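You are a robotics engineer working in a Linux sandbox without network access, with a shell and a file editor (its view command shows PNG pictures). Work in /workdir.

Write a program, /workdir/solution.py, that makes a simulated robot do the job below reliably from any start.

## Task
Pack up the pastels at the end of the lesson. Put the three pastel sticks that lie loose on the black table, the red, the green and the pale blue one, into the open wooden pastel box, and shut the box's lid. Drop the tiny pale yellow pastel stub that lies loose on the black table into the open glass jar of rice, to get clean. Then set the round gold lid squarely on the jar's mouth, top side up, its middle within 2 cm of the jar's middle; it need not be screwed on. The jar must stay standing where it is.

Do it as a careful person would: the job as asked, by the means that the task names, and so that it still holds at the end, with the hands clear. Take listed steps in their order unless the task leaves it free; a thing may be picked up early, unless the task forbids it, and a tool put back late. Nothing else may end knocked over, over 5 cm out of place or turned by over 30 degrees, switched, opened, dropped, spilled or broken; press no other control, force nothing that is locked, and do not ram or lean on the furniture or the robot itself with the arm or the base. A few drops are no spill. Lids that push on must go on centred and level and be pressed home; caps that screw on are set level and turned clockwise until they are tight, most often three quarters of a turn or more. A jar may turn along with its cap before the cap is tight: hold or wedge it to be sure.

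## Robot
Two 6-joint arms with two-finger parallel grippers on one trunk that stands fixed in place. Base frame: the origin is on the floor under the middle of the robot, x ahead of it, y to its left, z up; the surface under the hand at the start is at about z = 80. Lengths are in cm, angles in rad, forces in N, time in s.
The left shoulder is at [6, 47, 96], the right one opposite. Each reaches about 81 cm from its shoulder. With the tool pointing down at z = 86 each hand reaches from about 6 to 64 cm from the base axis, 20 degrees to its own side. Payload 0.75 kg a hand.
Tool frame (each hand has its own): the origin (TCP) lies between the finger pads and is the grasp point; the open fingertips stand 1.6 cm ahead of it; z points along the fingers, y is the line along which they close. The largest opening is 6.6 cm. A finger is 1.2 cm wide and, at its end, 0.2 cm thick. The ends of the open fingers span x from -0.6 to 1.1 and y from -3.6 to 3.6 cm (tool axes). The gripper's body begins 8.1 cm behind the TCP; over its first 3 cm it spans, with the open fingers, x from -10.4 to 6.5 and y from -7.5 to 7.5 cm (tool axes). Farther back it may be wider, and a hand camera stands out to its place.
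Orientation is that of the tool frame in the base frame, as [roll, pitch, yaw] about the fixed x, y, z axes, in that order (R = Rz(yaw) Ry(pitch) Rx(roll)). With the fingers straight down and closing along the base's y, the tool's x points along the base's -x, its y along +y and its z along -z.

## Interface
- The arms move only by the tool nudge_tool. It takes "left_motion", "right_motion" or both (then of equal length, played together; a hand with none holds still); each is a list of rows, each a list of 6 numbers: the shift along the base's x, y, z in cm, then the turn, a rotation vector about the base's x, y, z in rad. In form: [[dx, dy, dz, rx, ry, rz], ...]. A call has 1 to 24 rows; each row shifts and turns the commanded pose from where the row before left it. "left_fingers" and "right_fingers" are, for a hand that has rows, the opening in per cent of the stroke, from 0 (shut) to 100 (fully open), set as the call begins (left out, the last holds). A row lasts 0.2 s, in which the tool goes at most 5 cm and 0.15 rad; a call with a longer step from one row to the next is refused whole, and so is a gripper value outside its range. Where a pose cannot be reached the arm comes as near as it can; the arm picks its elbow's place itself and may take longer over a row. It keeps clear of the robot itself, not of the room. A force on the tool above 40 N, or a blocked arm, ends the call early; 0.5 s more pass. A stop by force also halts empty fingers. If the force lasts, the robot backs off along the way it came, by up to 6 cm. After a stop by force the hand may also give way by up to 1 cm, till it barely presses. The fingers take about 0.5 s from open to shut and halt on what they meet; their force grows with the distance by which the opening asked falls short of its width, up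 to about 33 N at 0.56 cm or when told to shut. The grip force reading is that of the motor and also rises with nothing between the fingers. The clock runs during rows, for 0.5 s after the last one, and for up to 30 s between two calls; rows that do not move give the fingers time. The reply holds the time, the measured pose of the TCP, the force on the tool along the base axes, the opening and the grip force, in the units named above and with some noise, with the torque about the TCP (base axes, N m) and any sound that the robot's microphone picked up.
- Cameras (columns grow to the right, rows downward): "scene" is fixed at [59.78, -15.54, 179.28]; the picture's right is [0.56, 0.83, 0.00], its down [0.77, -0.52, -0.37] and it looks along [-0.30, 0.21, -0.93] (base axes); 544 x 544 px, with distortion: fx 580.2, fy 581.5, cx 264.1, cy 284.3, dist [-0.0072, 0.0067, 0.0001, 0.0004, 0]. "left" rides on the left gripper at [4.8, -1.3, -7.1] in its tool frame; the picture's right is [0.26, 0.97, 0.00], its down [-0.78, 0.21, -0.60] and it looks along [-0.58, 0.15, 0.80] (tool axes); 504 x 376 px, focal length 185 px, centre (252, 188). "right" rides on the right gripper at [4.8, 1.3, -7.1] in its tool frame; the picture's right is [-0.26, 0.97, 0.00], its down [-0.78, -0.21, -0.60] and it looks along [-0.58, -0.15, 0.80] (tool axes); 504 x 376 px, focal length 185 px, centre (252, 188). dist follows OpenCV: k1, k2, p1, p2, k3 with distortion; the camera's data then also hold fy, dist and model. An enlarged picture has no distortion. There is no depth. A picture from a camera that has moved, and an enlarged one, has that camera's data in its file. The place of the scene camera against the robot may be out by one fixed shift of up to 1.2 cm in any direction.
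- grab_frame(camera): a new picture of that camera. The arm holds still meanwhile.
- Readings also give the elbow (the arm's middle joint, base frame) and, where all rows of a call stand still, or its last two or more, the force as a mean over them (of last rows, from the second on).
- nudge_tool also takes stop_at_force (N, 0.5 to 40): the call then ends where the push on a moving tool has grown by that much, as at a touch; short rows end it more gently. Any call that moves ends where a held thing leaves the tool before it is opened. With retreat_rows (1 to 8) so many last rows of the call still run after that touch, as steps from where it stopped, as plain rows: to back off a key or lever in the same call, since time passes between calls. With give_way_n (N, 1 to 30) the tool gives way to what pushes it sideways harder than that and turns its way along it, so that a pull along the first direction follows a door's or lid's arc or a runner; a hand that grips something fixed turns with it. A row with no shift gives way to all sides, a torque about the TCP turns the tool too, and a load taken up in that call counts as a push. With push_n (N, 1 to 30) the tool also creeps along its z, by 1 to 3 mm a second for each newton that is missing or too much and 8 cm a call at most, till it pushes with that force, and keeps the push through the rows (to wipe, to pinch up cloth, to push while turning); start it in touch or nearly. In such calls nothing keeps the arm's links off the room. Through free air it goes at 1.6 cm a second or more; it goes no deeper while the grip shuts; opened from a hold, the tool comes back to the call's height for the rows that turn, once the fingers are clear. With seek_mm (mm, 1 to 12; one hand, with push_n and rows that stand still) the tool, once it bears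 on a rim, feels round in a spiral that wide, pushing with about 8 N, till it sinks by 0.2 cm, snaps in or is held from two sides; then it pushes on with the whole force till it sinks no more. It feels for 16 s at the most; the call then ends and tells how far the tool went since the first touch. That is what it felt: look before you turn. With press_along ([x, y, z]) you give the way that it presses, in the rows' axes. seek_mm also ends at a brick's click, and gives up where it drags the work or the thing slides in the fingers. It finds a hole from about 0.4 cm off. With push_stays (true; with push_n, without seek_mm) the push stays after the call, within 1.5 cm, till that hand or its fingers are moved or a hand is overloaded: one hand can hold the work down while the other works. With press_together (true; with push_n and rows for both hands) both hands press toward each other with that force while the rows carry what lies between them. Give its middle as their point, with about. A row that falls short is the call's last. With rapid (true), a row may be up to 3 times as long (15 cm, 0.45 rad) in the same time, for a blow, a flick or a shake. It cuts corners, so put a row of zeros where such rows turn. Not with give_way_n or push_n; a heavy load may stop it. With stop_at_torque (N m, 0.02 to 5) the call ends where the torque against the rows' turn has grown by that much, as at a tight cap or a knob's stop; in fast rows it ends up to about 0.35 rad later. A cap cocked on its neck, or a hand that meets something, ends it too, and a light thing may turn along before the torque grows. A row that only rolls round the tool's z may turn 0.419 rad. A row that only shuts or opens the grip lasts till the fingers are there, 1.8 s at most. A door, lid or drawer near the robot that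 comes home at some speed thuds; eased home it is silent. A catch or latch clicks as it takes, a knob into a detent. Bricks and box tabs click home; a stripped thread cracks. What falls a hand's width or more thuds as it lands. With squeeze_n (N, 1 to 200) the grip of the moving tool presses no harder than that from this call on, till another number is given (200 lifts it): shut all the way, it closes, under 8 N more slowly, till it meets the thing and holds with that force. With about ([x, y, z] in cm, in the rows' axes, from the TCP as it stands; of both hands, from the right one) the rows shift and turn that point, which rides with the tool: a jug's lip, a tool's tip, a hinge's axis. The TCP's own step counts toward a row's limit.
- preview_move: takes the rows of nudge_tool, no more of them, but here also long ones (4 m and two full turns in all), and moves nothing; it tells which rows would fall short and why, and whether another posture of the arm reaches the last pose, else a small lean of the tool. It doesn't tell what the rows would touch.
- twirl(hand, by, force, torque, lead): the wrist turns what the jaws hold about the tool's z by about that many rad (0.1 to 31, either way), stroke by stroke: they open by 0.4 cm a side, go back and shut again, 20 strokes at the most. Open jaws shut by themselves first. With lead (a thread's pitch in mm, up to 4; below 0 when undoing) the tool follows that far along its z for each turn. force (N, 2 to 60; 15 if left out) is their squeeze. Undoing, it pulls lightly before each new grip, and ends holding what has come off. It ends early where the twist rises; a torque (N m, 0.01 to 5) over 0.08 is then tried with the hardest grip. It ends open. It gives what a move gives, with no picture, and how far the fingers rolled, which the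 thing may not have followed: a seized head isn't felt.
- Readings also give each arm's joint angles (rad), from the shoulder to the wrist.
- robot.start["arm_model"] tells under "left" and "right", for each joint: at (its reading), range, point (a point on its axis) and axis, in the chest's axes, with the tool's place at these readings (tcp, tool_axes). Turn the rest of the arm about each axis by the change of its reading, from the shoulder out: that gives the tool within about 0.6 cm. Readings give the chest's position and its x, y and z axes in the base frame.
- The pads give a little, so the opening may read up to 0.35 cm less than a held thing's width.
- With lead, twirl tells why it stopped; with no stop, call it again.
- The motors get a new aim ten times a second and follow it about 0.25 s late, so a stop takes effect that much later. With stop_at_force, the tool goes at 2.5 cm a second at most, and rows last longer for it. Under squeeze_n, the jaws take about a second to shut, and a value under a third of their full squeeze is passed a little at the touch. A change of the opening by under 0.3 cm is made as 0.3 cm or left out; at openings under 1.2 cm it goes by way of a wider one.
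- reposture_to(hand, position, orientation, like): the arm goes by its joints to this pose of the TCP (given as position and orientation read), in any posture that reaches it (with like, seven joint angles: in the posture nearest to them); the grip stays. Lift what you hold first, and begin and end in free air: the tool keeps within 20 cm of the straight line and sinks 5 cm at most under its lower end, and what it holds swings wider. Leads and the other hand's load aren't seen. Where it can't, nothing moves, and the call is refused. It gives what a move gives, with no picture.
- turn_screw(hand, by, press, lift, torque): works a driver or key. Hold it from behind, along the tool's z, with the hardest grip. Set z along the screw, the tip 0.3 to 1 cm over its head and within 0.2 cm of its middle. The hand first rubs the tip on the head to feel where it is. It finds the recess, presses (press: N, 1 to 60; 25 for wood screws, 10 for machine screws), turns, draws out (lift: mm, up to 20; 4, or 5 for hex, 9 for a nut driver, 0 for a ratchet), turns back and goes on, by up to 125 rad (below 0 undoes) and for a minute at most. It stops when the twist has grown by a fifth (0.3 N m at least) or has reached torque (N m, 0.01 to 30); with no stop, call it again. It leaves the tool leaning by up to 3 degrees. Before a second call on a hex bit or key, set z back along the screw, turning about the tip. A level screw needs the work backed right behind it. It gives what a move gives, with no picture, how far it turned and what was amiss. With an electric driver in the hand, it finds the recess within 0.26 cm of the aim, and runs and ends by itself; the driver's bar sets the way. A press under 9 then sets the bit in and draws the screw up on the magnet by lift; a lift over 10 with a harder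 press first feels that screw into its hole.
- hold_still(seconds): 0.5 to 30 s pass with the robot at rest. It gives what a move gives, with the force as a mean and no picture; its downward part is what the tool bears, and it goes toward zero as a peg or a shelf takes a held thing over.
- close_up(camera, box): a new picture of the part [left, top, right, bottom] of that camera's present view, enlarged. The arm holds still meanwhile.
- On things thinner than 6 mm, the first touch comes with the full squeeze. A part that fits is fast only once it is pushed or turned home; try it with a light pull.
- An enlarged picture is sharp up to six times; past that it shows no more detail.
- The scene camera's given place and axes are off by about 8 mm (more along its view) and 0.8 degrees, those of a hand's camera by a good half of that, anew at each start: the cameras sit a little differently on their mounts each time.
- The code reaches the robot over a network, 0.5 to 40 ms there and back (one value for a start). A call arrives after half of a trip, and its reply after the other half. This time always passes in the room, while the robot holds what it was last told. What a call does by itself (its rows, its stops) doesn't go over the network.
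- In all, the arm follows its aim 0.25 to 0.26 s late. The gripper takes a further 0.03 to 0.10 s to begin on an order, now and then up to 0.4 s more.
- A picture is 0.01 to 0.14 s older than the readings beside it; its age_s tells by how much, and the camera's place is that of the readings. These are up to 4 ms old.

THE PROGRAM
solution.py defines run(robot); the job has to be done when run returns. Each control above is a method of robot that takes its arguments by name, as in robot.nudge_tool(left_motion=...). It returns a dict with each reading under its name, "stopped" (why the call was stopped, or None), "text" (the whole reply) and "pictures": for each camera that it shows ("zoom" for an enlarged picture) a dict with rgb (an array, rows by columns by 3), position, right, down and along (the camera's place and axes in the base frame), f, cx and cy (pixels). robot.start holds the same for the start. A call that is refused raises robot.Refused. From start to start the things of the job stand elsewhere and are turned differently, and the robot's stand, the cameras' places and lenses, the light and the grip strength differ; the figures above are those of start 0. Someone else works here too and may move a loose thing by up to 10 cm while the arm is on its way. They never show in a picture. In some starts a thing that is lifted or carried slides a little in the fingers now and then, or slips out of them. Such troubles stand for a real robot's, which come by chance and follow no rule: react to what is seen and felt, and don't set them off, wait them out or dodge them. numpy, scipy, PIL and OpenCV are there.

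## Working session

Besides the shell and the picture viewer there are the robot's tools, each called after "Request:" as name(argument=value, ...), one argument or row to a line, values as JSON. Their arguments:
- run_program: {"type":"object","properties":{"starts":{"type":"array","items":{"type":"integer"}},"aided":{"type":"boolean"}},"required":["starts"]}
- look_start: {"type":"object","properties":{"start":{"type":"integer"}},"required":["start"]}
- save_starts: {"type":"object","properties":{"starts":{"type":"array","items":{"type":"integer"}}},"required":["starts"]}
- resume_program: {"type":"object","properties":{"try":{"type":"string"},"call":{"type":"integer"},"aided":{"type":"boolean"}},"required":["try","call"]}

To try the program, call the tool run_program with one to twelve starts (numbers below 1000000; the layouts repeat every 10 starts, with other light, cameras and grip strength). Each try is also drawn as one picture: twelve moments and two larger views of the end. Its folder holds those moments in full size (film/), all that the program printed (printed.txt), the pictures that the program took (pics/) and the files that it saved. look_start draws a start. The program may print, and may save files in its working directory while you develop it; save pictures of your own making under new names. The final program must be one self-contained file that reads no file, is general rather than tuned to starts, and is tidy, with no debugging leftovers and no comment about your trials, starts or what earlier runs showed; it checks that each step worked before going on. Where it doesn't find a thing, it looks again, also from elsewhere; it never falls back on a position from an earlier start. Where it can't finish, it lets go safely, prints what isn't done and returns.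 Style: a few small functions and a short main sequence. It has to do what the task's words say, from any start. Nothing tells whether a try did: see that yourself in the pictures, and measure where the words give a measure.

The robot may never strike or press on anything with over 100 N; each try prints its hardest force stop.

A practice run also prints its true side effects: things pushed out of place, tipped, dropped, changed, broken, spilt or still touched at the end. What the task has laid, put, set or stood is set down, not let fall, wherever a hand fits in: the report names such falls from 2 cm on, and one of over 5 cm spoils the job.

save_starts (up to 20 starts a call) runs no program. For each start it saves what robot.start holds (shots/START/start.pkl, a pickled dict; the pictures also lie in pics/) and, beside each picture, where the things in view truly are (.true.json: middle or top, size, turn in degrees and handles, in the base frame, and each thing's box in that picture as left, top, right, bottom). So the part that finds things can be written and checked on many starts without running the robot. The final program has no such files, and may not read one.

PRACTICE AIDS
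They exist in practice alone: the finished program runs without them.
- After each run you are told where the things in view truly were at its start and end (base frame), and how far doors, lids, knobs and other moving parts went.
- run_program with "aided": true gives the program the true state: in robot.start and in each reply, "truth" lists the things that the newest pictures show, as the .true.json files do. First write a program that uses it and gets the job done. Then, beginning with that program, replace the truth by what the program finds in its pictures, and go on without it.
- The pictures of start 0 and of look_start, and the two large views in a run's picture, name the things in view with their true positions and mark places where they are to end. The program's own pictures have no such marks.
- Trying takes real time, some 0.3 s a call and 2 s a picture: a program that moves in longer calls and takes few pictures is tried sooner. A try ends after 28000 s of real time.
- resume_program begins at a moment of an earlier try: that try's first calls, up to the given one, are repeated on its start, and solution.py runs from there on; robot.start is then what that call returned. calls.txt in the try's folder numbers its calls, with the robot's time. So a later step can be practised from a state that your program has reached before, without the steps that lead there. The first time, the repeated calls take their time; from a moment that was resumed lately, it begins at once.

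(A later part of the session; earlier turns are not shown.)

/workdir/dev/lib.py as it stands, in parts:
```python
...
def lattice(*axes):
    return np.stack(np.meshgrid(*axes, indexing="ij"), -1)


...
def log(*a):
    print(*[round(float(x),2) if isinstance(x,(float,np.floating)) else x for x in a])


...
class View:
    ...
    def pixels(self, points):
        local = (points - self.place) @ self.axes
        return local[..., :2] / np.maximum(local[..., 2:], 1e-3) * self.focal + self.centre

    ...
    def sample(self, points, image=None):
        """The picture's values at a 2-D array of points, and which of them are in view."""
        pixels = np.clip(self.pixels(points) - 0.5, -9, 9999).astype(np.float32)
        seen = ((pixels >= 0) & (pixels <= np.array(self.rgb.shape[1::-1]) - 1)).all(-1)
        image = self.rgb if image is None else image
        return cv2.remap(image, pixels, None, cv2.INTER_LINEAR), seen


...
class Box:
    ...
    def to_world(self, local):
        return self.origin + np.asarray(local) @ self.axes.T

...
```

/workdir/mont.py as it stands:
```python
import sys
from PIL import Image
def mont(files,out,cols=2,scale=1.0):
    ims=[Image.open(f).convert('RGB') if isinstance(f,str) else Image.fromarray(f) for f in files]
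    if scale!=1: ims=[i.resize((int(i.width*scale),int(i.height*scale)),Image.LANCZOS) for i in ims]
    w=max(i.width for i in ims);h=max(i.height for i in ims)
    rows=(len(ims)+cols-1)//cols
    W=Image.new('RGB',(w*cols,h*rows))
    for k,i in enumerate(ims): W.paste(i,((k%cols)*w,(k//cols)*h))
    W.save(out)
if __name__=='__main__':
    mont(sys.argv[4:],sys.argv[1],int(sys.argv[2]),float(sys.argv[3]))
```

Request:
run_program(
  starts=[1,2,3,4,5,6,7,8,9,10,11,12],
  aided=true,
)

```text
start 1: the program ran to its end; ended at 12 s after 16 calls; force stops 0; side effects: none; picture: runs/008_start1/film.png
truly, at the start (base frame, cm): scarlet pastel middle [31.6, 21.7, 80.6], turned -32.0 degrees; wooden pastel box middle [40.0, 2.0, 81.1], turned -90.0 degrees; leaf green pastel middle [47.4, 26.6, 80.6], turned 82.0 degrees; sky blue pastel middle [29.1, 7.9, 80.7], turned 96.0 degrees; pastel box lid middle [51.9, 2.0, 90.5], turned to 104.0 degrees (shut 0.0, open 104.0); butter pastel stub middle [35.7, -24.7, 80.7], turned -166.0 degrees; rice jar middle [38.7, -18.4, 86.4], turned -8.0 degrees; jar lid middle [40.0, -31.0, 80.7], turned -90.0 degrees; white pastel middle [36.0, 12.9, 81.5], turned -1.0 degrees; lemon pastel middle [35.7, 9.4, 81.5], turned 3.0 degrees; rose pastel middle [35.8, -8.9, 81.4], turned 1.0 degrees; crimson pastel middle [36.0, -5.2, 81.4], turned 0.0 degrees; gold pastel middle [36.3, 5.5, 81.4], turned 2.0 degrees; ochre pastel middle [36.0, 2.1, 81.5], turned -1.0 degrees; cobalt pastel middle [43.8, 9.2, 81.4], turned 2.0 degrees; ash grey pastel middle [44.1, -8.9, 81.4], turned 2.0 degrees
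truly, at the end (base frame, cm): scarlet pastel middle [31.6, 21.7, 80.6], turned -32.0 degrees; wooden pastel box middle [40.0, 2.0, 81.1], turned -90.0 degrees; leaf green pastel middle [47.4, 26.6, 80.6], turned 82.0 degrees; sky blue pastel middle [29.1, 7.9, 80.7], turned 96.0 degrees; pastel box lid middle [51.9, 2.0, 90.5], turned to 104.0 degrees (shut 0.0, open 104.0); butter pastel stub middle [35.7, -24.7, 80.7], turned -166.0 degrees; rice jar middle [38.7, -18.4, 86.4], turned -8.0 degrees; jar lid middle [40.0, -31.0, 80.7], turned -90.0 degrees; cream pastel middle [53.8, -47.4, 80.7], turned -52.0 degrees; white pastel middle [36.0, 12.9, 81.5], turned -1.0 degrees
truly, parts that move: pastel box lid turns from 0 (shut) to 104 (open) degrees: 104 at the start, 104 to 104 on the way, 104 at the end
   move left [ 24.  42. 109.] err [ 0.04 -0.    0.76] [-0.84 -0.34 -0.09] [9.2, -3.4, 6.2]
calibrate left [ 0.29  0.13 -0.  ] 0.63
   move right [ 24. -42. 109.] err [-0.24  0.08  0.72] [ 0.89 -0.51  0.1 ] [8.1, 3.0, 8.1]
calibrate right [0.62 0.01 0.32] 0.51
box [38.9   3.21 80.  ] -0.46 cam [ 53.42  -5.15 181.48] 1.0 0.83

start 2: the program ran to its end; ended at 11 s after 16 calls; force stops 0; side effects: none; picture: runs/008_start2/film.png
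truly, at the start (base frame, cm): scarlet pastel middle [38.9, 37.1, 80.6], turned 19.0 degrees; wooden pastel box middle [45.0, 12.0, 81.1], turned -90.0 degrees; leaf green pastel middle [48.6, 41.0, 80.6], turned -49.0 degrees; sky blue pastel middle [31.4, 23.0, 80.7], turned 89.0 degrees; pastel box lid middle [56.9, 12.0, 90.5], turned to 104.0 degrees (shut 0.0, open 104.0); butter pastel stub middle [50.8, -15.1, 80.7], turned -82.0 degrees; rice jar middle [43.1, -7.7, 86.4], turned -90.0 degrees; jar lid middle [45.0, -21.0, 80.7], turned -90.0 degrees; rose pastel middle [40.8, 1.1, 81.4], turned 1.0 degrees; crimson pastel middle [41.0, 4.8, 81.4], turned 0.0 degrees; lemon pastel middle [40.7, 19.4, 81.5], turned 3.0 degrees; white pastel middle [41.0, 22.9, 81.5], turned -1.0 degrees; gold pastel middle [41.3, 15.5, 81.4], turned 2.0 degrees; ochre pastel middle [41.0, 12.1, 81.5], turned -1.0 degrees; ash grey pastel middle [49.1, 1.1, 81.4], turned 2.0 degrees; umber pastel middle [49.1, 4.6, 81.5], turned 3.0 degrees
truly, at the end (base frame, cm): scarlet pastel middle [38.9, 37.1, 80.6], turned 19.0 degrees; wooden pastel box middle [45.0, 12.0, 81.1], turned -90.0 degrees; leaf green pastel middle [48.6, 41.0, 80.6], turned -49.0 degrees; sky blue pastel middle [31.4, 23.0, 80.7], turned 89.0 degrees; pastel box lid middle [56.9, 12.0, 90.5], turned to 104.0 degrees (shut 0.0, open 104.0); butter pastel stub middle [50.8, -15.1, 80.7], turned -82.0 degrees; rice jar middle [43.1, -7.7, 86.4], turned -90.0 degrees; jar lid middle [45.0, -21.0, 80.7], turned -90.0 degrees; white pastel middle [41.0, 22.9, 81.5], turned -1.0 degrees; lemon pastel middle [40.7, 19.4, 81.5], turned 3.0 degrees; gold pastel middle [41.3, 15.5, 81.4], turned 2.0 degrees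; cobalt pastel middle [48.8, 19.2, 81.4], turned 2.0 degrees
truly, parts that move: pastel box lid turns from 0 (shut) to 104 (open) degrees: 104 at the start, 104 to 104 on the way, 104 at the end
   move left [ 24.  42. 109.] err [-0.15  0.06  0.48] [-0.38 -0.29 -0.09] [8.6, -3.1, 9.0]
calibrate left [-0.89  0.47  0.14] 0.7
   move right [ 24. -42. 109.] err [-0.17 -0.22  0.99] [ 0.89 -0.28  0.21] [7.6, 2.6, 5.7]
calibrate right [-0.32 -0.04  0.59] 0.5
box [46.8  10.39 80.  ] 1.02 cam [ 58.67  -2.43 180.07] 1.0 0.82

start 3: the program ran to its end; ended at 12 s after 16 calls; force stops 0; side effects: none; picture: runs/008_start3/film.png
truly, at the start (base frame, cm): scarlet pastel middle [36.3, 29.7, 80.6], turned -8.0 degrees; wooden pastel box middle [40.0, 12.0, 81.1], turned -90.0 degrees; leaf green pastel middle [38.1, 41.7, 80.6], turned -157.0 degrees; sky blue pastel middle [26.8, 13.7, 80.7], turned 53.0 degrees; pastel box lid middle [51.9, 12.0, 90.5], turned to 104.0 degrees (shut 0.0, open 104.0); butter pastel stub middle [27.3, -28.2, 80.7], turned -123.0 degrees; rice jar middle [33.2, -7.2, 86.4], turned -100.0 degrees; jar lid middle [40.0, -21.0, 80.7], turned -90.0 degrees; lemon pastel middle [35.7, 19.4, 81.5], turned 3.0 degrees; gold pastel middle [36.3, 15.5, 81.4], turned 2.0 degrees; ochre pastel middle [36.0, 12.1, 81.5], turned -1.0 degrees; white pastel middle [36.0, 22.9, 81.5], turned -1.0 degrees; rose pastel middle [35.8, 1.1, 81.4], turned 1.0 degrees; crimson pastel middle [36.0, 4.8, 81.4], turned 0.0 degrees; cobalt pastel middle [43.8, 19.2, 81.4], turned 2.0 degrees; turquoise pastel middle [44.1, 15.6, 81.4], turned -2.0 degrees
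truly, at the end (base frame, cm): scarlet pastel middle [36.3, 29.7, 80.6], turned -8.0 degrees; wooden pastel box middle [40.0, 12.0, 81.1], turned -90.0 degrees; leaf green pastel middle [38.1, 41.7, 80.6], turned -157.0 degrees; sky blue pastel middle [26.8, 13.7, 80.7], turned 53.0 degrees; pastel box lid middle [51.9, 12.0, 90.5], turned to 104.0 degrees (shut 0.0, open 104.0); butter pastel stub middle [27.3, -28.2, 80.7], turned -123.0 degrees; rice jar middle [33.2, -7.2, 86.4], turned -100.0 degrees; jar lid middle [40.0, -21.0, 80.7], turned -90.0 degrees; white pastel middle [36.0, 22.9, 81.5], turned -1.0 degrees; lemon pastel middle [35.7, 19.4, 81.5], turned 3.0 degrees; gold pastel middle [36.3, 15.5, 81.4], turned 2.0 degrees; cobalt pastel middle [43.8, 19.2, 81.4], turned 2.0 degrees; cream pastel middle [53.8, -37.4, 80.7], turned -52.0 degrees; ochre pastel middle [36.0, 12.1, 81.5], turned -1.0 degrees; turquoise pastel middle [44.1, 15.6, 81.4], turned -2.0 degrees
truly, parts that move: pastel box lid turns from 0 (shut) to 104 (open) degrees: 104 at the start, 104 to 104 on the way, 104 at the end
   move left [ 24.  42. 109.] err [ 0.11 -0.25  0.31] [-0.72 -0.52  0.09] [8.5, -3.3, 5.7]
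calibrate left [ 0.01 -0.21  0.84] 0.63
   move right [ 24. -42. 109.] err [-0.37  0.03  0.99] [ 1.01 -0.57  0.21] [8.2, 3.9, 7.8]
calibrate right [ 0.87  0.36 -0.58] 0.52
box [40.16 13.06 80.  ] 0.17 cam [ 53.32 -15.83 182.49] 1.0 0.83

start 4: the program ran to its end; ended at 11 s after 16 calls; force stops 0; side effects: none; picture: runs/008_start4/film.png
truly, at the start (base frame, cm): scarlet pastel middle [41.3, 23.9, 80.6], turned -30.0 degrees; wooden pastel box middle [40.0, -3.0, 81.1], turned -90.0 degrees; leaf green pastel middle [47.9, 18.7, 80.6], turned 6.0 degrees; sky blue pastel middle [24.6, 11.5, 80.7], turned -34.0 degrees; pastel box lid middle [51.9, -3.0, 90.5], turned to 104.0 degrees (shut 0.0, open 104.0); butter pastel stub middle [30.3, -34.1, 80.7], turned -72.0 degrees; rice jar middle [41.9, -25.3, 86.4], turned 161.0 degrees; jar lid middle [40.0, -36.0, 80.7], turned -90.0 degrees; white pastel middle [36.0, 7.9, 81.5], turned -1.0 degrees; lemon pastel middle [35.7, 4.4, 81.5], turned 3.0 degrees; gold pastel middle [36.3, 0.5, 81.4], turned 2.0 degrees; ochre pastel middle [36.0, -2.9, 81.5], turned -1.0 degrees; cobalt pastel middle [43.8, 4.2, 81.4], turned 2.0 degrees; rose pastel middle [35.8, -13.9, 81.4], turned 1.0 degrees; turquoise pastel middle [44.1, 0.6, 81.4], turned -2.0 degrees; crimson pastel middle [36.0, -10.2, 81.4], turned 0.0 degrees
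truly, at the end (base frame, cm): scarlet pastel middle [41.3, 23.9, 80.6], turned -30.0 degrees; wooden pastel box middle [40.0, -3.0, 81.1], turned -90.0 degrees; leaf green pastel middle [47.9, 18.7, 80.6], turned 6.0 degrees; sky blue pastel middle [24.6, 11.5, 80.7], turned -34.0 degrees; pastel box lid middle [51.9, -3.0, 90.5], turned to 104.0 degrees (shut 0.0, open 104.0); butter pastel stub middle [30.3, -34.1, 80.7], turned -72.0 degrees; rice jar middle [41.9, -25.3, 86.4], turned 161.0 degrees; jar lid middle [40.0, -36.0, 80.7], turned -90.0 degrees; rose pastel middle [35.8, -13.9, 81.4], turned 1.0 degrees; graphite stick middle [52.1, -29.1, 80.3], turned 122.0 degrees; cream pastel middle [53.8, -52.4, 80.7], turned -52.0 degrees
truly, parts that move: pastel box lid turns from 0 (shut) to 104 (open) degrees: 104 at the start, 104 to 104 on the way, 104 at the end
   move left [ 24.  42. 109.] err [-0.15  0.06  0.8 ] [-0.78 -0.63 -0.03] [9.2, -2.0, 7.4]
calibrate left [ 0.55 -0.22 -0.74] 0.53
   move right [ 24. -42. 109.] err [-0.32 -0.1   0.57] [ 0.49 -0.52  0.09] [6.7, 3.6, 8.4]
calibrate right [-0.1   0.14  0.31] 0.47
box [39.94 -1.49 80.  ] -0.57 cam [ 60.03   8.63 178.3 ] 1.0 0.82

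start 5: the program ran to its end; ended at 11 s after 16 calls; force stops 0; side effects: none; picture: runs/008_start5/film.png
truly, at the start (base frame, cm): scarlet pastel middle [31.4, 26.1, 80.6], turned 164.0 degrees; wooden pastel box middle [40.0, 7.0, 81.1], turned -90.0 degrees; leaf green pastel middle [42.2, 38.2, 80.6], turned -51.0 degrees; sky blue pastel middle [24.3, 19.3, 80.7], turned -63.0 degrees; pastel box lid middle [51.9, 7.0, 90.5], turned to 104.0 degrees (shut 0.0, open 104.0); butter pastel stub middle [37.0, -10.6, 80.7], turned -66.0 degrees; rice jar middle [40.2, -17.6, 86.4], turned 82.0 degrees; jar lid middle [40.0, -26.0, 80.7], turned -90.0 degrees; rose pastel middle [35.8, -3.9, 81.4], turned 1.0 degrees; crimson pastel middle [36.0, -0.2, 81.4], turned 0.0 degrees; lemon pastel middle [35.7, 14.4, 81.5], turned 3.0 degrees; gold pastel middle [36.3, 10.5, 81.4], turned 2.0 degrees; ash grey pastel middle [44.1, -3.9, 81.4], turned 2.0 degrees; ochre pastel middle [36.0, 7.1, 81.5], turned -1.0 degrees; white pastel middle [36.0, 17.9, 81.5], turned -1.0 degrees; umber pastel middle [44.1, -0.4, 81.5], turned 3.0 degrees
truly, at the end (base frame, cm): scarlet pastel middle [31.4, 26.1, 80.6], turned 164.0 degrees; wooden pastel box middle [40.0, 7.0, 81.1], turned -90.0 degrees; leaf green pastel middle [42.2, 38.2, 80.6], turned -51.0 degrees; sky blue pastel middle [24.3, 19.3, 80.7], turned -63.0 degrees; pastel box lid middle [51.9, 7.0, 90.5], turned to 104.0 degrees (shut 0.0, open 104.0); butter pastel stub middle [37.0, -10.6, 80.7], turned -66.0 degrees; rice jar middle [40.2, -17.6, 86.4], turned 82.0 degrees; jar lid middle [40.0, -26.0, 80.7], turned -90.0 degrees; white pastel middle [36.0, 17.9, 81.5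], turned -1.0 degrees; lemon pastel middle [35.7, 14.4, 81.5], turned 3.0 degrees; cream pastel middle [53.8, -42.4, 80.7], turned -52.0 degrees; gold pastel middle [36.3, 10.5, 81.4], turned 2.0 degrees; cobalt pastel middle [43.8, 14.2, 81.4], turned 2.0 degrees
truly, parts that move: pastel box lid turns from 0 (shut) to 104 (open) degrees: 104 at the start, 104 to 104 on the way, 104 at the end
   move left [ 24.  42. 109.] err [-0.24 -0.03  0.42] [-0.66 -0.11 -0.21] [9.6, -3.9, 5.2]
calibrate left [-0.52  0.64  0.83] 0.63
   move right [ 24. -42. 109.] err [-0.08  0.02  0.69] [ 0.78 -0.17  0.09] [9.7, 3.6, 7.7]
calibrate right [ 0.18 -0.06 -0.36] 0.52
box [42.79  6.28 80.  ] -0.87 cam [ 56.45 -14.6  178.46] 1.0 0.83

start 6: the program ran to its end; ended at 11 s after 16 calls; force stops 0; side effects: none; picture: runs/008_start6/film.png
truly, at the start (base frame, cm): scarlet pastel middle [36.6, 33.2, 80.6], turned -171.0 degrees; wooden pastel box middle [45.0, 7.0, 81.1], turned -90.0 degrees; leaf green pastel middle [45.9, 25.8, 80.6], turned -51.0 degrees; sky blue pastel middle [29.9, 17.3, 80.7], turned -37.0 degrees; pastel box lid middle [56.9, 7.0, 90.5], turned to 104.0 degrees (shut 0.0, open 104.0); butter pastel stub middle [33.6, -22.6, 80.7], turned -75.0 degrees; rice jar middle [46.9, -13.6, 86.4], turned 15.0 degrees; jar lid middle [45.0, -26.0, 80.7], turned -90.0 degrees; lemon pastel middle [40.7, 14.4, 81.5], turned 3.0 degrees; gold pastel middle [41.3, 10.5, 81.4], turned 2.0 degrees; ochre pastel middle [41.1, 7.1, 81.5], turned -1.0 degrees; white pastel middle [41.0, 17.9, 81.5], turned -1.0 degrees; rose pastel middle [40.8, -3.9, 81.4], turned 1.0 degrees; crimson pastel middle [41.0, -0.2, 81.4], turned 0.0 degrees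; turquoise pastel middle [49.1, 10.6, 81.4], turned -2.0 degrees; cobalt pastel middle [48.8, 14.2, 81.4], turned 2.0 degrees
truly, at the end (base frame, cm): scarlet pastel middle [36.6, 33.2, 80.6], turned -171.0 degrees; wooden pastel box middle [45.0, 7.0, 81.1], turned -90.0 degrees; leaf green pastel middle [45.9, 25.8, 80.6], turned -51.0 degrees; sky blue pastel middle [29.9, 17.3, 80.7], turned -37.0 degrees; pastel box lid middle [56.9, 7.0, 90.5], turned to 104.0 degrees (shut 0.0, open 104.0); butter pastel stub middle [33.6, -22.6, 80.7], turned -75.0 degrees; rice jar middle [46.9, -13.6, 86.4], turned 15.0 degrees; jar lid middle [45.0, -26.0, 80.7], turned -90.0 degrees; white pastel middle [41.0, 17.9, 81.5], turned -1.0 degrees; lemon pastel middle [40.7, 14.4, 81.5], turned 3.0 degrees
truly, parts that move: pastel box lid turns from 0 (shut) to 104 (open) degrees: 104 at the start, 104 to 104 on the way, 104 at the end
   move left [ 24.  42. 109.] err [-0.07  0.04  0.91] [-0.89 -0.4  -0.21] [9.3, -2.9, 7.0]
calibrate left [-0.38  0.14  0.45] 0.66
   move right [ 24. -42. 109.] err [-0.1  -0.14  0.57] [ 0.89 -0.17  0.21] [9.7, 2.8, 6.2]
calibrate right [0.17 0.12 0.26] 0.44
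box [45.06  4.6  80.  ] -0.53 cam [ 50.6    8.39 180.12] 1.0 0.8

start 7: the program ran to its end; ended at 12 s after 16 calls; force stops 0; side effects: none; picture: runs/008_start7/film.png
truly, at the start (base frame, cm): scarlet pastel middle [34.5, 26.4, 80.6], turned -15.0 degrees; wooden pastel box middle [45.0, 2.0, 81.1], turned -90.0 degrees; leaf green pastel middle [43.6, 19.8, 80.6], turned 94.0 degrees; sky blue pastel middle [29.8, 17.2, 80.7], turned 151.0 degrees; pastel box lid middle [56.9, 2.0, 90.5], turned to 104.0 degrees (shut 0.0, open 104.0); butter pastel stub middle [38.9, -35.3, 80.7], turned 19.0 degrees; rice jar middle [49.8, -17.1, 86.4], turned -96.0 degrees; jar lid middle [45.0, -31.0, 80.7], turned -90.0 degrees; lemon pastel middle [40.7, 9.4, 81.5], turned 3.0 degrees; white pastel middle [41.0, 12.9, 81.5], turned -1.0 degrees; gold pastel middle [41.3, 5.5, 81.4], turned 2.0 degrees; rose pastel middle [40.8, -8.9, 81.4], turned 1.0 degrees; ochre pastel middle [41.0, 2.1, 81.5], turned -1.0 degrees; crimson pastel middle [41.0, -5.2, 81.4], turned 0.0 degrees; cobalt pastel middle [48.8, 9.2, 81.4], turned 2.0 degrees; turquoise pastel middle [49.1, 5.6, 81.4], turned -2.0 degrees
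truly, at the end (base frame, cm): scarlet pastel middle [34.5, 26.4, 80.6], turned -15.0 degrees; wooden pastel box middle [45.0, 2.0, 81.1], turned -90.0 degrees; leaf green pastel middle [43.6, 19.8, 80.6], turned 94.0 degrees; sky blue pastel middle [29.8, 17.2, 80.7], turned 151.0 degrees; pastel box lid middle [56.9, 2.0, 90.5], turned to 104.0 degrees (shut 0.0, open 104.0); butter pastel stub middle [38.9, -35.3, 80.7], turned 19.0 degrees; rice jar middle [49.8, -17.1, 86.4], turned -96.0 degrees; jar lid middle [45.0, -31.0, 80.7], turned -90.0 degrees
truly, parts that move: pastel box lid turns from 0 (shut) to 104 (open) degrees: 104 at the start, 104 to 104 on the way, 104 at the end
   move left [ 24.  42. 109.] err [ 0.01 -0.04  0.77] [-0.89 -0.51 -0.1 ] [8.4, -2.3, 5.7]
calibrate left [-0.43  0.47  0.06] 0.6
   move right [ 24. -42. 109.] err [0.06 0.17 0.83] [ 0.66 -0.29  0.09] [10.9, 2.7, 8.0]
calibrate right [-0.56 -0.13  0.51] 0.57
box [45.36  5.1  80.  ] 0.0 cam [ 54.25   8.14 181.01] 1.0 0.81

start 8: the program ran to its end; ended at 11 s after 16 calls; force stops 0; side effects: none; picture: runs/008_start8/film.png
truly, at the start (base frame, cm): scarlet pastel middle [32.0, 34.0, 80.6], turned -20.0 degrees; wooden pastel box middle [40.0, 12.0, 81.1], turned -90.0 degrees; leaf green pastel middle [44.8, 43.8, 80.6], turned -95.0 degrees; sky blue pastel middle [30.0, 29.0, 80.7], turned 25.0 degrees; pastel box lid middle [51.9, 12.0, 90.5], turned to 104.0 degrees (shut 0.0, open 104.0); butter pastel stub middle [25.0, -10.9, 80.7], turned 53.0 degrees; rice jar middle [40.8, -8.0, 86.4], turned -42.0 degrees; jar lid middle [40.0, -21.0, 80.7], turned -90.0 degrees; rose pastel middle [35.8, 1.1, 81.4], turned 1.0 degrees;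 crimson pastel middle [36.0, 4.8, 81.4], turned 0.0 degrees; ash grey pastel middle [44.1, 1.1, 81.4], turned 2.0 degrees; umber pastel middle [44.1, 4.6, 81.5], turned 3.0 degrees; ochre pastel middle [36.0, 12.1, 81.5], turned -1.0 degrees; white pastel middle [36.0, 22.9, 81.5], turned -1.0 degrees; pine green pastel middle [44.2, 8.4, 81.4], turned -2.0 degrees; lemon pastel middle [35.7, 19.4, 81.5], turned 3.0 degrees
truly, at the end (base frame, cm): scarlet pastel middle [32.0, 34.0, 80.6], turned -20.0 degrees; wooden pastel box middle [40.0, 12.0, 81.1], turned -90.0 degrees; leaf green pastel middle [44.8, 43.8, 80.6], turned -95.0 degrees; sky blue pastel middle [30.0, 29.0, 80.7], turned 25.0 degrees; pastel box lid middle [51.9, 12.0, 90.5], turned to 104.0 degrees (shut 0.0, open 104.0); butter pastel stub middle [25.0, -10.9, 80.7], turned 53.0 degrees; rice jar middle [40.8, -8.0, 86.4], turned -42.0 degrees; jar lid middle [40.0, -21.0, 80.7], turned -90.0 degrees; white pastel middle [36.0, 22.9, 81.5], turned -1.0 degrees; lemon pastel middle [35.7, 19.4, 81.5], turned 3.0 degrees; gold pastel middle [36.3, 15.5, 81.4], turned 2.0 degrees; cobalt pastel middle [43.8, 19.2, 81.4], turned 2.0 degrees; cream pastel middle [53.8, -37.4, 80.7], turned -52.0 degrees; ochre pastel middle [36.0, 12.1, 81.5], turned -1.0 degrees; turquoise pastel middle [44.1, 15.6, 81.4], turned -2.0 degrees
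truly, parts that move: pastel box lid turns from 0 (shut) to 104 (open) degrees: 104 at the start, 104 to 104 on the way, 104 at the end
   move left [ 24.  42. 109.] err [-0.22  0.26  0.27] [-0.32 -0.52 -0.02] [6.5, -3.1, 8.4]
calibrate left [0.25 0.61 0.09] 0.53
   move right [ 24. -42. 109.] err [-0.12 -0.16  0.85] [1.01 0.   0.21] [9.4, 2.6, 6.6]
calibrate right [ 0.71  0.36 -0.88] 0.4
box [41.01 11.42 80.  ] -0.33 cam [ 41.4  -17.12 180.84] 1.0 0.84

start 9: the program ran to its end; ended at 11 s after 16 calls; force stops 0; side effects: none; picture: runs/008_start9/film.png
truly, at the start (base frame, cm): scarlet pastel middle [33.7, 29.9, 80.6], turned -41.0 degrees; wooden pastel box middle [40.0, 12.0, 81.1], turned -90.0 degrees; leaf green pastel middle [48.7, 37.9, 80.6], turned -101.0 degrees; sky blue pastel middle [24.5, 22.9, 80.7], turned 55.0 degrees; pastel box lid middle [51.9, 12.0, 90.5], turned to 104.0 degrees (shut 0.0, open 104.0); butter pastel stub middle [28.2, -23.3, 80.7], turned -111.0 degrees; rice jar middle [34.0, -11.2, 86.4], turned -132.0 degrees; jar lid middle [40.0, -21.0, 80.7], turned -90.0 degrees; lemon pastel middle [35.7, 19.4, 81.5], turned 3.0 degrees; white pastel middle [36.0, 22.9, 81.5], turned -1.0 degrees; gold pastel middle [36.3, 15.5, 81.4], turned 2.0 degrees; ochre pastel middle [36.1, 12.1, 81.5], turned -1.0 degrees; rose pastel middle [35.8, 1.1, 81.4], turned 1.0 degrees; cobalt pastel middle [43.8, 19.2, 81.4], turned 2.0 degrees; crimson pastel middle [36.0, 4.8, 81.4], turned 0.0 degrees; turquoise pastel middle [44.1, 15.6, 81.4], turned -2.0 degrees
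truly, at the end (base frame, cm): scarlet pastel middle [33.7, 29.9, 80.6], turned -41.0 degrees; wooden pastel box middle [40.0, 12.0, 81.1], turned -90.0 degrees; leaf green pastel middle [48.7, 37.9, 80.6], turned -101.0 degrees; sky blue pastel middle [24.5, 22.9, 80.7], turned 55.0 degrees; pastel box lid middle [51.9, 12.0, 90.5], turned to 104.0 degrees (shut 0.0, open 104.0); butter pastel stub middle [28.2, -23.3, 80.7], turned -111.0 degrees; rice jar middle [34.0, -11.2, 86.4], turned -132.0 degrees; jar lid middle [40.0, -21.0, 80.7], turned -90.0 degrees; white pastel middle [36.0, 22.9, 81.5], turned -1.0 degrees; lemon pastel middle [35.7, 19.4, 81.5], turned 3.0 degrees; gold pastel middle [36.3, 15.5, 81.4], turned 2.0 degrees; cobalt pastel middle [43.8, 19.2, 81.4], turned 2.0 degrees; cream pastel middle [53.8, -37.4, 80.7], turned -52.0 degrees; ochre pastel middle [36.1, 12.1, 81.5], turned -1.0 degrees; turquoise pastel middle [44.1, 15.6, 81.4], turned -2.0 degrees
truly, parts that move: pastel box lid turns from 0 (shut) to 104 (open) degrees: 104 at the start, 104 to 104 on the way, 104 at the end
   move left [ 24.  42. 109.] err [-0.04  0.06  0.45] [-0.61 -0.29 -0.09] [8.5, -2.2, 7.0]
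calibrate left [-0.54  0.09  0.74] 0.63
   move right [ 24. -42. 109.] err [-0.15 -0.18  0.68] [ 0.89 -0.4   0.09] [8.7, 2.7, 6.7]
calibrate right [ 0.13 -0.1  -1.02] 0.49
box [38.34 11.15 80.  ] 0.18 cam [ 34.13 -13.98 183.1 ] 1.0 0.84

start 10: the program ran to its end; ended at 12 s after 16 calls; force stops 0; side effects: none; picture: runs/008_start10/film.png
truly, at the start (base frame, cm): scarlet pastel middle [36.9, 20.1, 80.6], turned 109.0 degrees; wooden pastel box middle [40.0, 2.0, 81.1], turned -90.0 degrees; leaf green pastel middle [41.2, 33.3, 80.6], turned 87.0 degrees; sky blue pastel middle [28.1, 11.0, 80.7], turned 174.0 degrees; pastel box lid middle [51.9, 2.0, 90.5], turned to 104.0 degrees (shut 0.0, open 104.0); butter pastel stub middle [34.0, -20.4, 80.7], turned -31.0 degrees; rice jar middle [42.6, -19.3, 86.4], turned -21.0 degrees; jar lid middle [40.0, -31.0, 80.7], turned -90.0 degrees; lemon pastel middle [35.7, 9.4, 81.5], turned 3.0 degrees; gold pastel middle [36.3, 5.5, 81.4], turned 2.0 degrees; white pastel middle [36.0, 12.9, 81.5], turned -1.0 degrees; ochre pastel middle [36.0, 2.1, 81.5], turned -1.0 degrees; rose pastel middle [35.8, -8.9, 81.4], turned 1.0 degrees; crimson pastel middle [36.0, -5.2, 81.4], turned 0.0 degrees; cobalt pastel middle [43.8, 9.2, 81.4], turned 2.0 degrees; turquoise pastel middle [44.1, 5.6, 81.4], turned -2.0 degrees
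truly, at the end (base frame, cm): scarlet pastel middle [36.9, 20.1, 80.6], turned 109.0 degrees; wooden pastel box middle [40.0, 2.0, 81.1], turned -90.0 degrees; leaf green pastel middle [41.2, 33.3, 80.6], turned 87.0 degrees; sky blue pastel middle [28.1, 11.0, 80.7], turned 174.0 degrees; pastel box lid middle [51.9, 2.0, 90.5], turned to 104.0 degrees (shut 0.0, open 104.0); butter pastel stub middle [34.0, -20.4, 80.7], turned -31.0 degrees; rice jar middle [42.6, -19.3, 86.4], turned -21.0 degrees; jar lid middle [40.0, -31.0, 80.7], turned -90.0 degrees; cream pastel middle [53.8, -47.4, 80.7], turned -52.0 degrees; white pastel middle [36.0, 12.9, 81.5], turned -1.0 degrees
truly, parts that move: pastel box lid turns from 0 (shut) to 104 (open) degrees: 104 at the start, 104 to 104 on the way, 104 at the end
   move left [ 24.  42. 109.] err [-0.09  0.08  0.81] [-1.01 -0.29 -0.04] [9.0, -1.8, 5.6]
calibrate left [-0.24  0.28  0.03] 0.66
   move right [ 24. -42. 109.] err [0.   0.03 0.57] [ 0.84 -0.17  0.21] [9.8, 3.1, 6.9]
calibrate right [ 0.25  0.2  -0.86] 0.4
box [39.34  0.19 80.  ] 0.05 cam [ 49.51 -17.23 182.84] 1.0 0.84

start 11: the program ran to its end; ended at 11 s after 16 calls; force stops 0; side effects: none; picture: runs/008_start11/film.png
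truly, at the start (base frame, cm): scarlet pastel middle [31.6, 21.7, 80.6], turned -32.0 degrees; wooden pastel box middle [40.0, 2.0, 81.1], turned -90.0 degrees; leaf green pastel middle [47.4, 26.6, 80.6], turned 82.0 degrees; sky blue pastel middle [29.1, 7.9, 80.7], turned 96.0 degrees; pastel box lid middle [51.9, 2.0, 90.5], turned to 104.0 degrees (shut 0.0, open 104.0); butter pastel stub middle [35.7, -24.7, 80.7], turned -166.0 degrees; rice jar middle [38.7, -18.4, 86.4], turned -8.0 degrees; jar lid middle [40.0, -31.0, 80.7], turned -90.0 degrees; lemon pastel middle [35.7, 9.4, 81.5], turned 3.0 degrees; white pastel middle [36.0, 12.9, 81.5], turned -1.0 degrees; gold pastel middle [36.3, 5.5, 81.4], turned 2.0 degrees; rose pastel middle [35.8, -8.9, 81.4], turned 1.0 degrees; ochre pastel middle [36.0, 2.1, 81.5], turned -1.0 degrees; crimson pastel middle [36.0, -5.2, 81.4], turned 0.0 degrees; cobalt pastel middle [43.8, 9.2, 81.4], turned 2.0 degrees; turquoise pastel middle [44.1, 5.6, 81.4], turned -2.0 degrees
truly, at the end (base frame, cm): scarlet pastel middle [31.6, 21.7, 80.6], turned -32.0 degrees; wooden pastel box middle [40.0, 2.0, 81.1], turned -90.0 degrees; leaf green pastel middle [47.4, 26.6, 80.6], turned 82.0 degrees; sky blue pastel middle [29.1, 7.9, 80.7], turned 96.0 degrees; pastel box lid middle [51.9, 2.0, 90.5], turned to 104.0 degrees (shut 0.0, open 104.0); butter pastel stub middle [35.7, -24.7, 80.7], turned -166.0 degrees; rice jar middle [38.7, -18.4, 86.4], turned -8.0 degrees; jar lid middle [40.0, -31.0, 80.7], turned -90.0 degrees; cream pastel middle [53.8, -47.4, 80.7], turned -52.0 degrees; white pastel middle [36.0, 12.9, 81.5], turned -1.0 degrees
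truly, parts that move: pastel box lid turns from 0 (shut) to 104 (open) degrees: 104 at the start, 104 to 104 on the way, 104 at the end
   move left [ 24.  42. 109.] err [-0.17  0.1   0.72] [-0.89 -0.4  -0.09] [9.0, -3.3, 6.9]
calibrate left [ 0.02 -0.14 -0.  ] 0.62
   move right [ 24. -42. 109.] err [-0.02 -0.02  0.72] [ 0.84 -0.4   0.21] [9.9, 2.6, 7.0]
calibrate right [ 0.69  0.06 -0.85] 0.49
box [39.01  2.75 80.  ] -0.66 cam [ 34.06 -17.23 182.37] 1.0 0.85

start 12: the program ran to its end; ended at 11 s after 16 calls; force stops 0; side effects: none; picture: runs/008_start12/film.png
truly, at the start (base frame, cm): scarlet pastel middle [38.9, 37.1, 80.6], turned 19.0 degrees; wooden pastel box middle [45.0, 12.0, 81.1], turned -90.0 degrees; leaf green pastel middle [48.6, 41.0, 80.6], turned -49.0 degrees; sky blue pastel middle [31.4, 23.0, 80.7], turned 89.0 degrees; pastel box lid middle [56.9, 12.0, 90.5], turned to 104.0 degrees (shut 0.0, open 104.0); butter pastel stub middle [50.8, -15.1, 80.7], turned -82.0 degrees; rice jar middle [43.1, -7.7, 86.4], turned -90.0 degrees; jar lid middle [45.0, -21.0, 80.7], turned -90.0 degrees; lemon pastel middle [40.7, 19.4, 81.5], turned 3.0 degrees; white pastel middle [41.0, 22.9, 81.5], turned -1.0 degrees; gold pastel middle [41.3, 15.5, 81.4], turned 2.0 degrees; ochre pastel middle [41.1, 12.1, 81.5], turned -1.0 degrees; crimson pastel middle [41.0, 4.8, 81.4], turned 0.0 degrees; cobalt pastel middle [48.8, 19.2, 81.4], turned 2.0 degrees; turquoise pastel middle [49.1, 15.6, 81.4], turned -2.0 degrees; rose pastel middle [40.8, 1.1, 81.4], turned 1.0 degrees
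truly, at the end (base frame, cm): scarlet pastel middle [38.9, 37.1, 80.6], turned 19.0 degrees; wooden pastel box middle [45.0, 12.0, 81.1], turned -90.0 degrees; leaf green pastel middle [48.6, 41.0, 80.6], turned -49.0 degrees; sky blue pastel middle [31.4, 23.0, 80.7], turned 89.0 degrees; pastel box lid middle [56.9, 12.0, 90.5], turned to 104.0 degrees (shut 0.0, open 104.0); butter pastel stub middle [50.8, -15.1, 80.7], turned -82.0 degrees; rice jar middle [43.1, -7.7, 86.4], turned -90.0 degrees; jar lid middle [45.0, -21.0, 80.7], turned -90.0 degrees; white pastel middle [41.0, 22.9, 81.5], turned -1.0 degrees; lemon pastel middle [40.7, 19.4, 81.5], turned 3.0 degrees; gold pastel middle [41.3, 15.5, 81.4], turned 2.0 degrees; cobalt pastel middle [48.8, 19.2, 81.4], turned 2.0 degrees
truly, parts that move: pastel box lid turns from 0 (shut) to 104 (open) degrees: 104 at the start, 104 to 104 on the way, 104 at the end
   move left [ 24.  42. 109.] err [-0.2  -0.09  0.4 ] [-0.49 -0.29  0.03] [8.2, -2.8, 7.6]
calibrate left [-0.13 -0.29  0.34] 0.6
   move right [ 24. -42. 109.] err [-0.05  0.01  1.04] [ 0.78 -0.51  0.32] [9.7, 4.1, 6.0]
calibrate right [ 0.42 -0.09  0.51] 0.46
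box [44.35 14.76 80.  ] -0.27 cam [ 53.94   0.22 216.9 ] 1.0 0.83
```

```bash
cd /workdir && cat > dev/data.py <<'E'
import sys,pickle,json,glob,time; sys.path[:0]=['dev','.']
from lib import *
from mont import mont
def obj(cls,d):
    o=cls.__new__(cls); o.__dict__.update(d); return o
def load(s):
    f=glob.glob('runs/00[78]_start%d/log.pkl'%s)[0]; d=pickle.load(open(f,'rb'))
    box=obj(Box,d['box']); views=[obj(View,v) for v in d['views']]
    T={t['name']:t for t in json.load(open('shots/%d/pics/000_scene.true.json'%s))['things']}
    c0=np.array(T['wooden pastel box']['centre']); c0[2]=80
    for t in T.values(): t['w']=box.to_world(np.array(t['centre'])-c0)
    return box,views,T,d
E
python3 - <<'E'
import sys; sys.path.insert(0,'dev')
from data import *
ims=[]
for s in (0,2,5,8,9,12):
    box,views,T,d=load(s)
    g=box.to_world(np.insert(lattice(np.arange(22,-24,-.12),np.arange(54,-54,-.12)),2,0.65,axis=-1))
    out=np.zeros(g.shape,np.uint8); bd=np.full(g.shape[:2],1e9)
    for v in views:
        im,seen=v.sample(g); dd=abs(v.pixels(g)-272).max(-1); u=seen&(dd<bd); out[u]=im[u]; bd[u]=dd[u]
    ims.append(out)
mont(ims,'pics/a.png',2,1)
E
```

```text
(no output)
```

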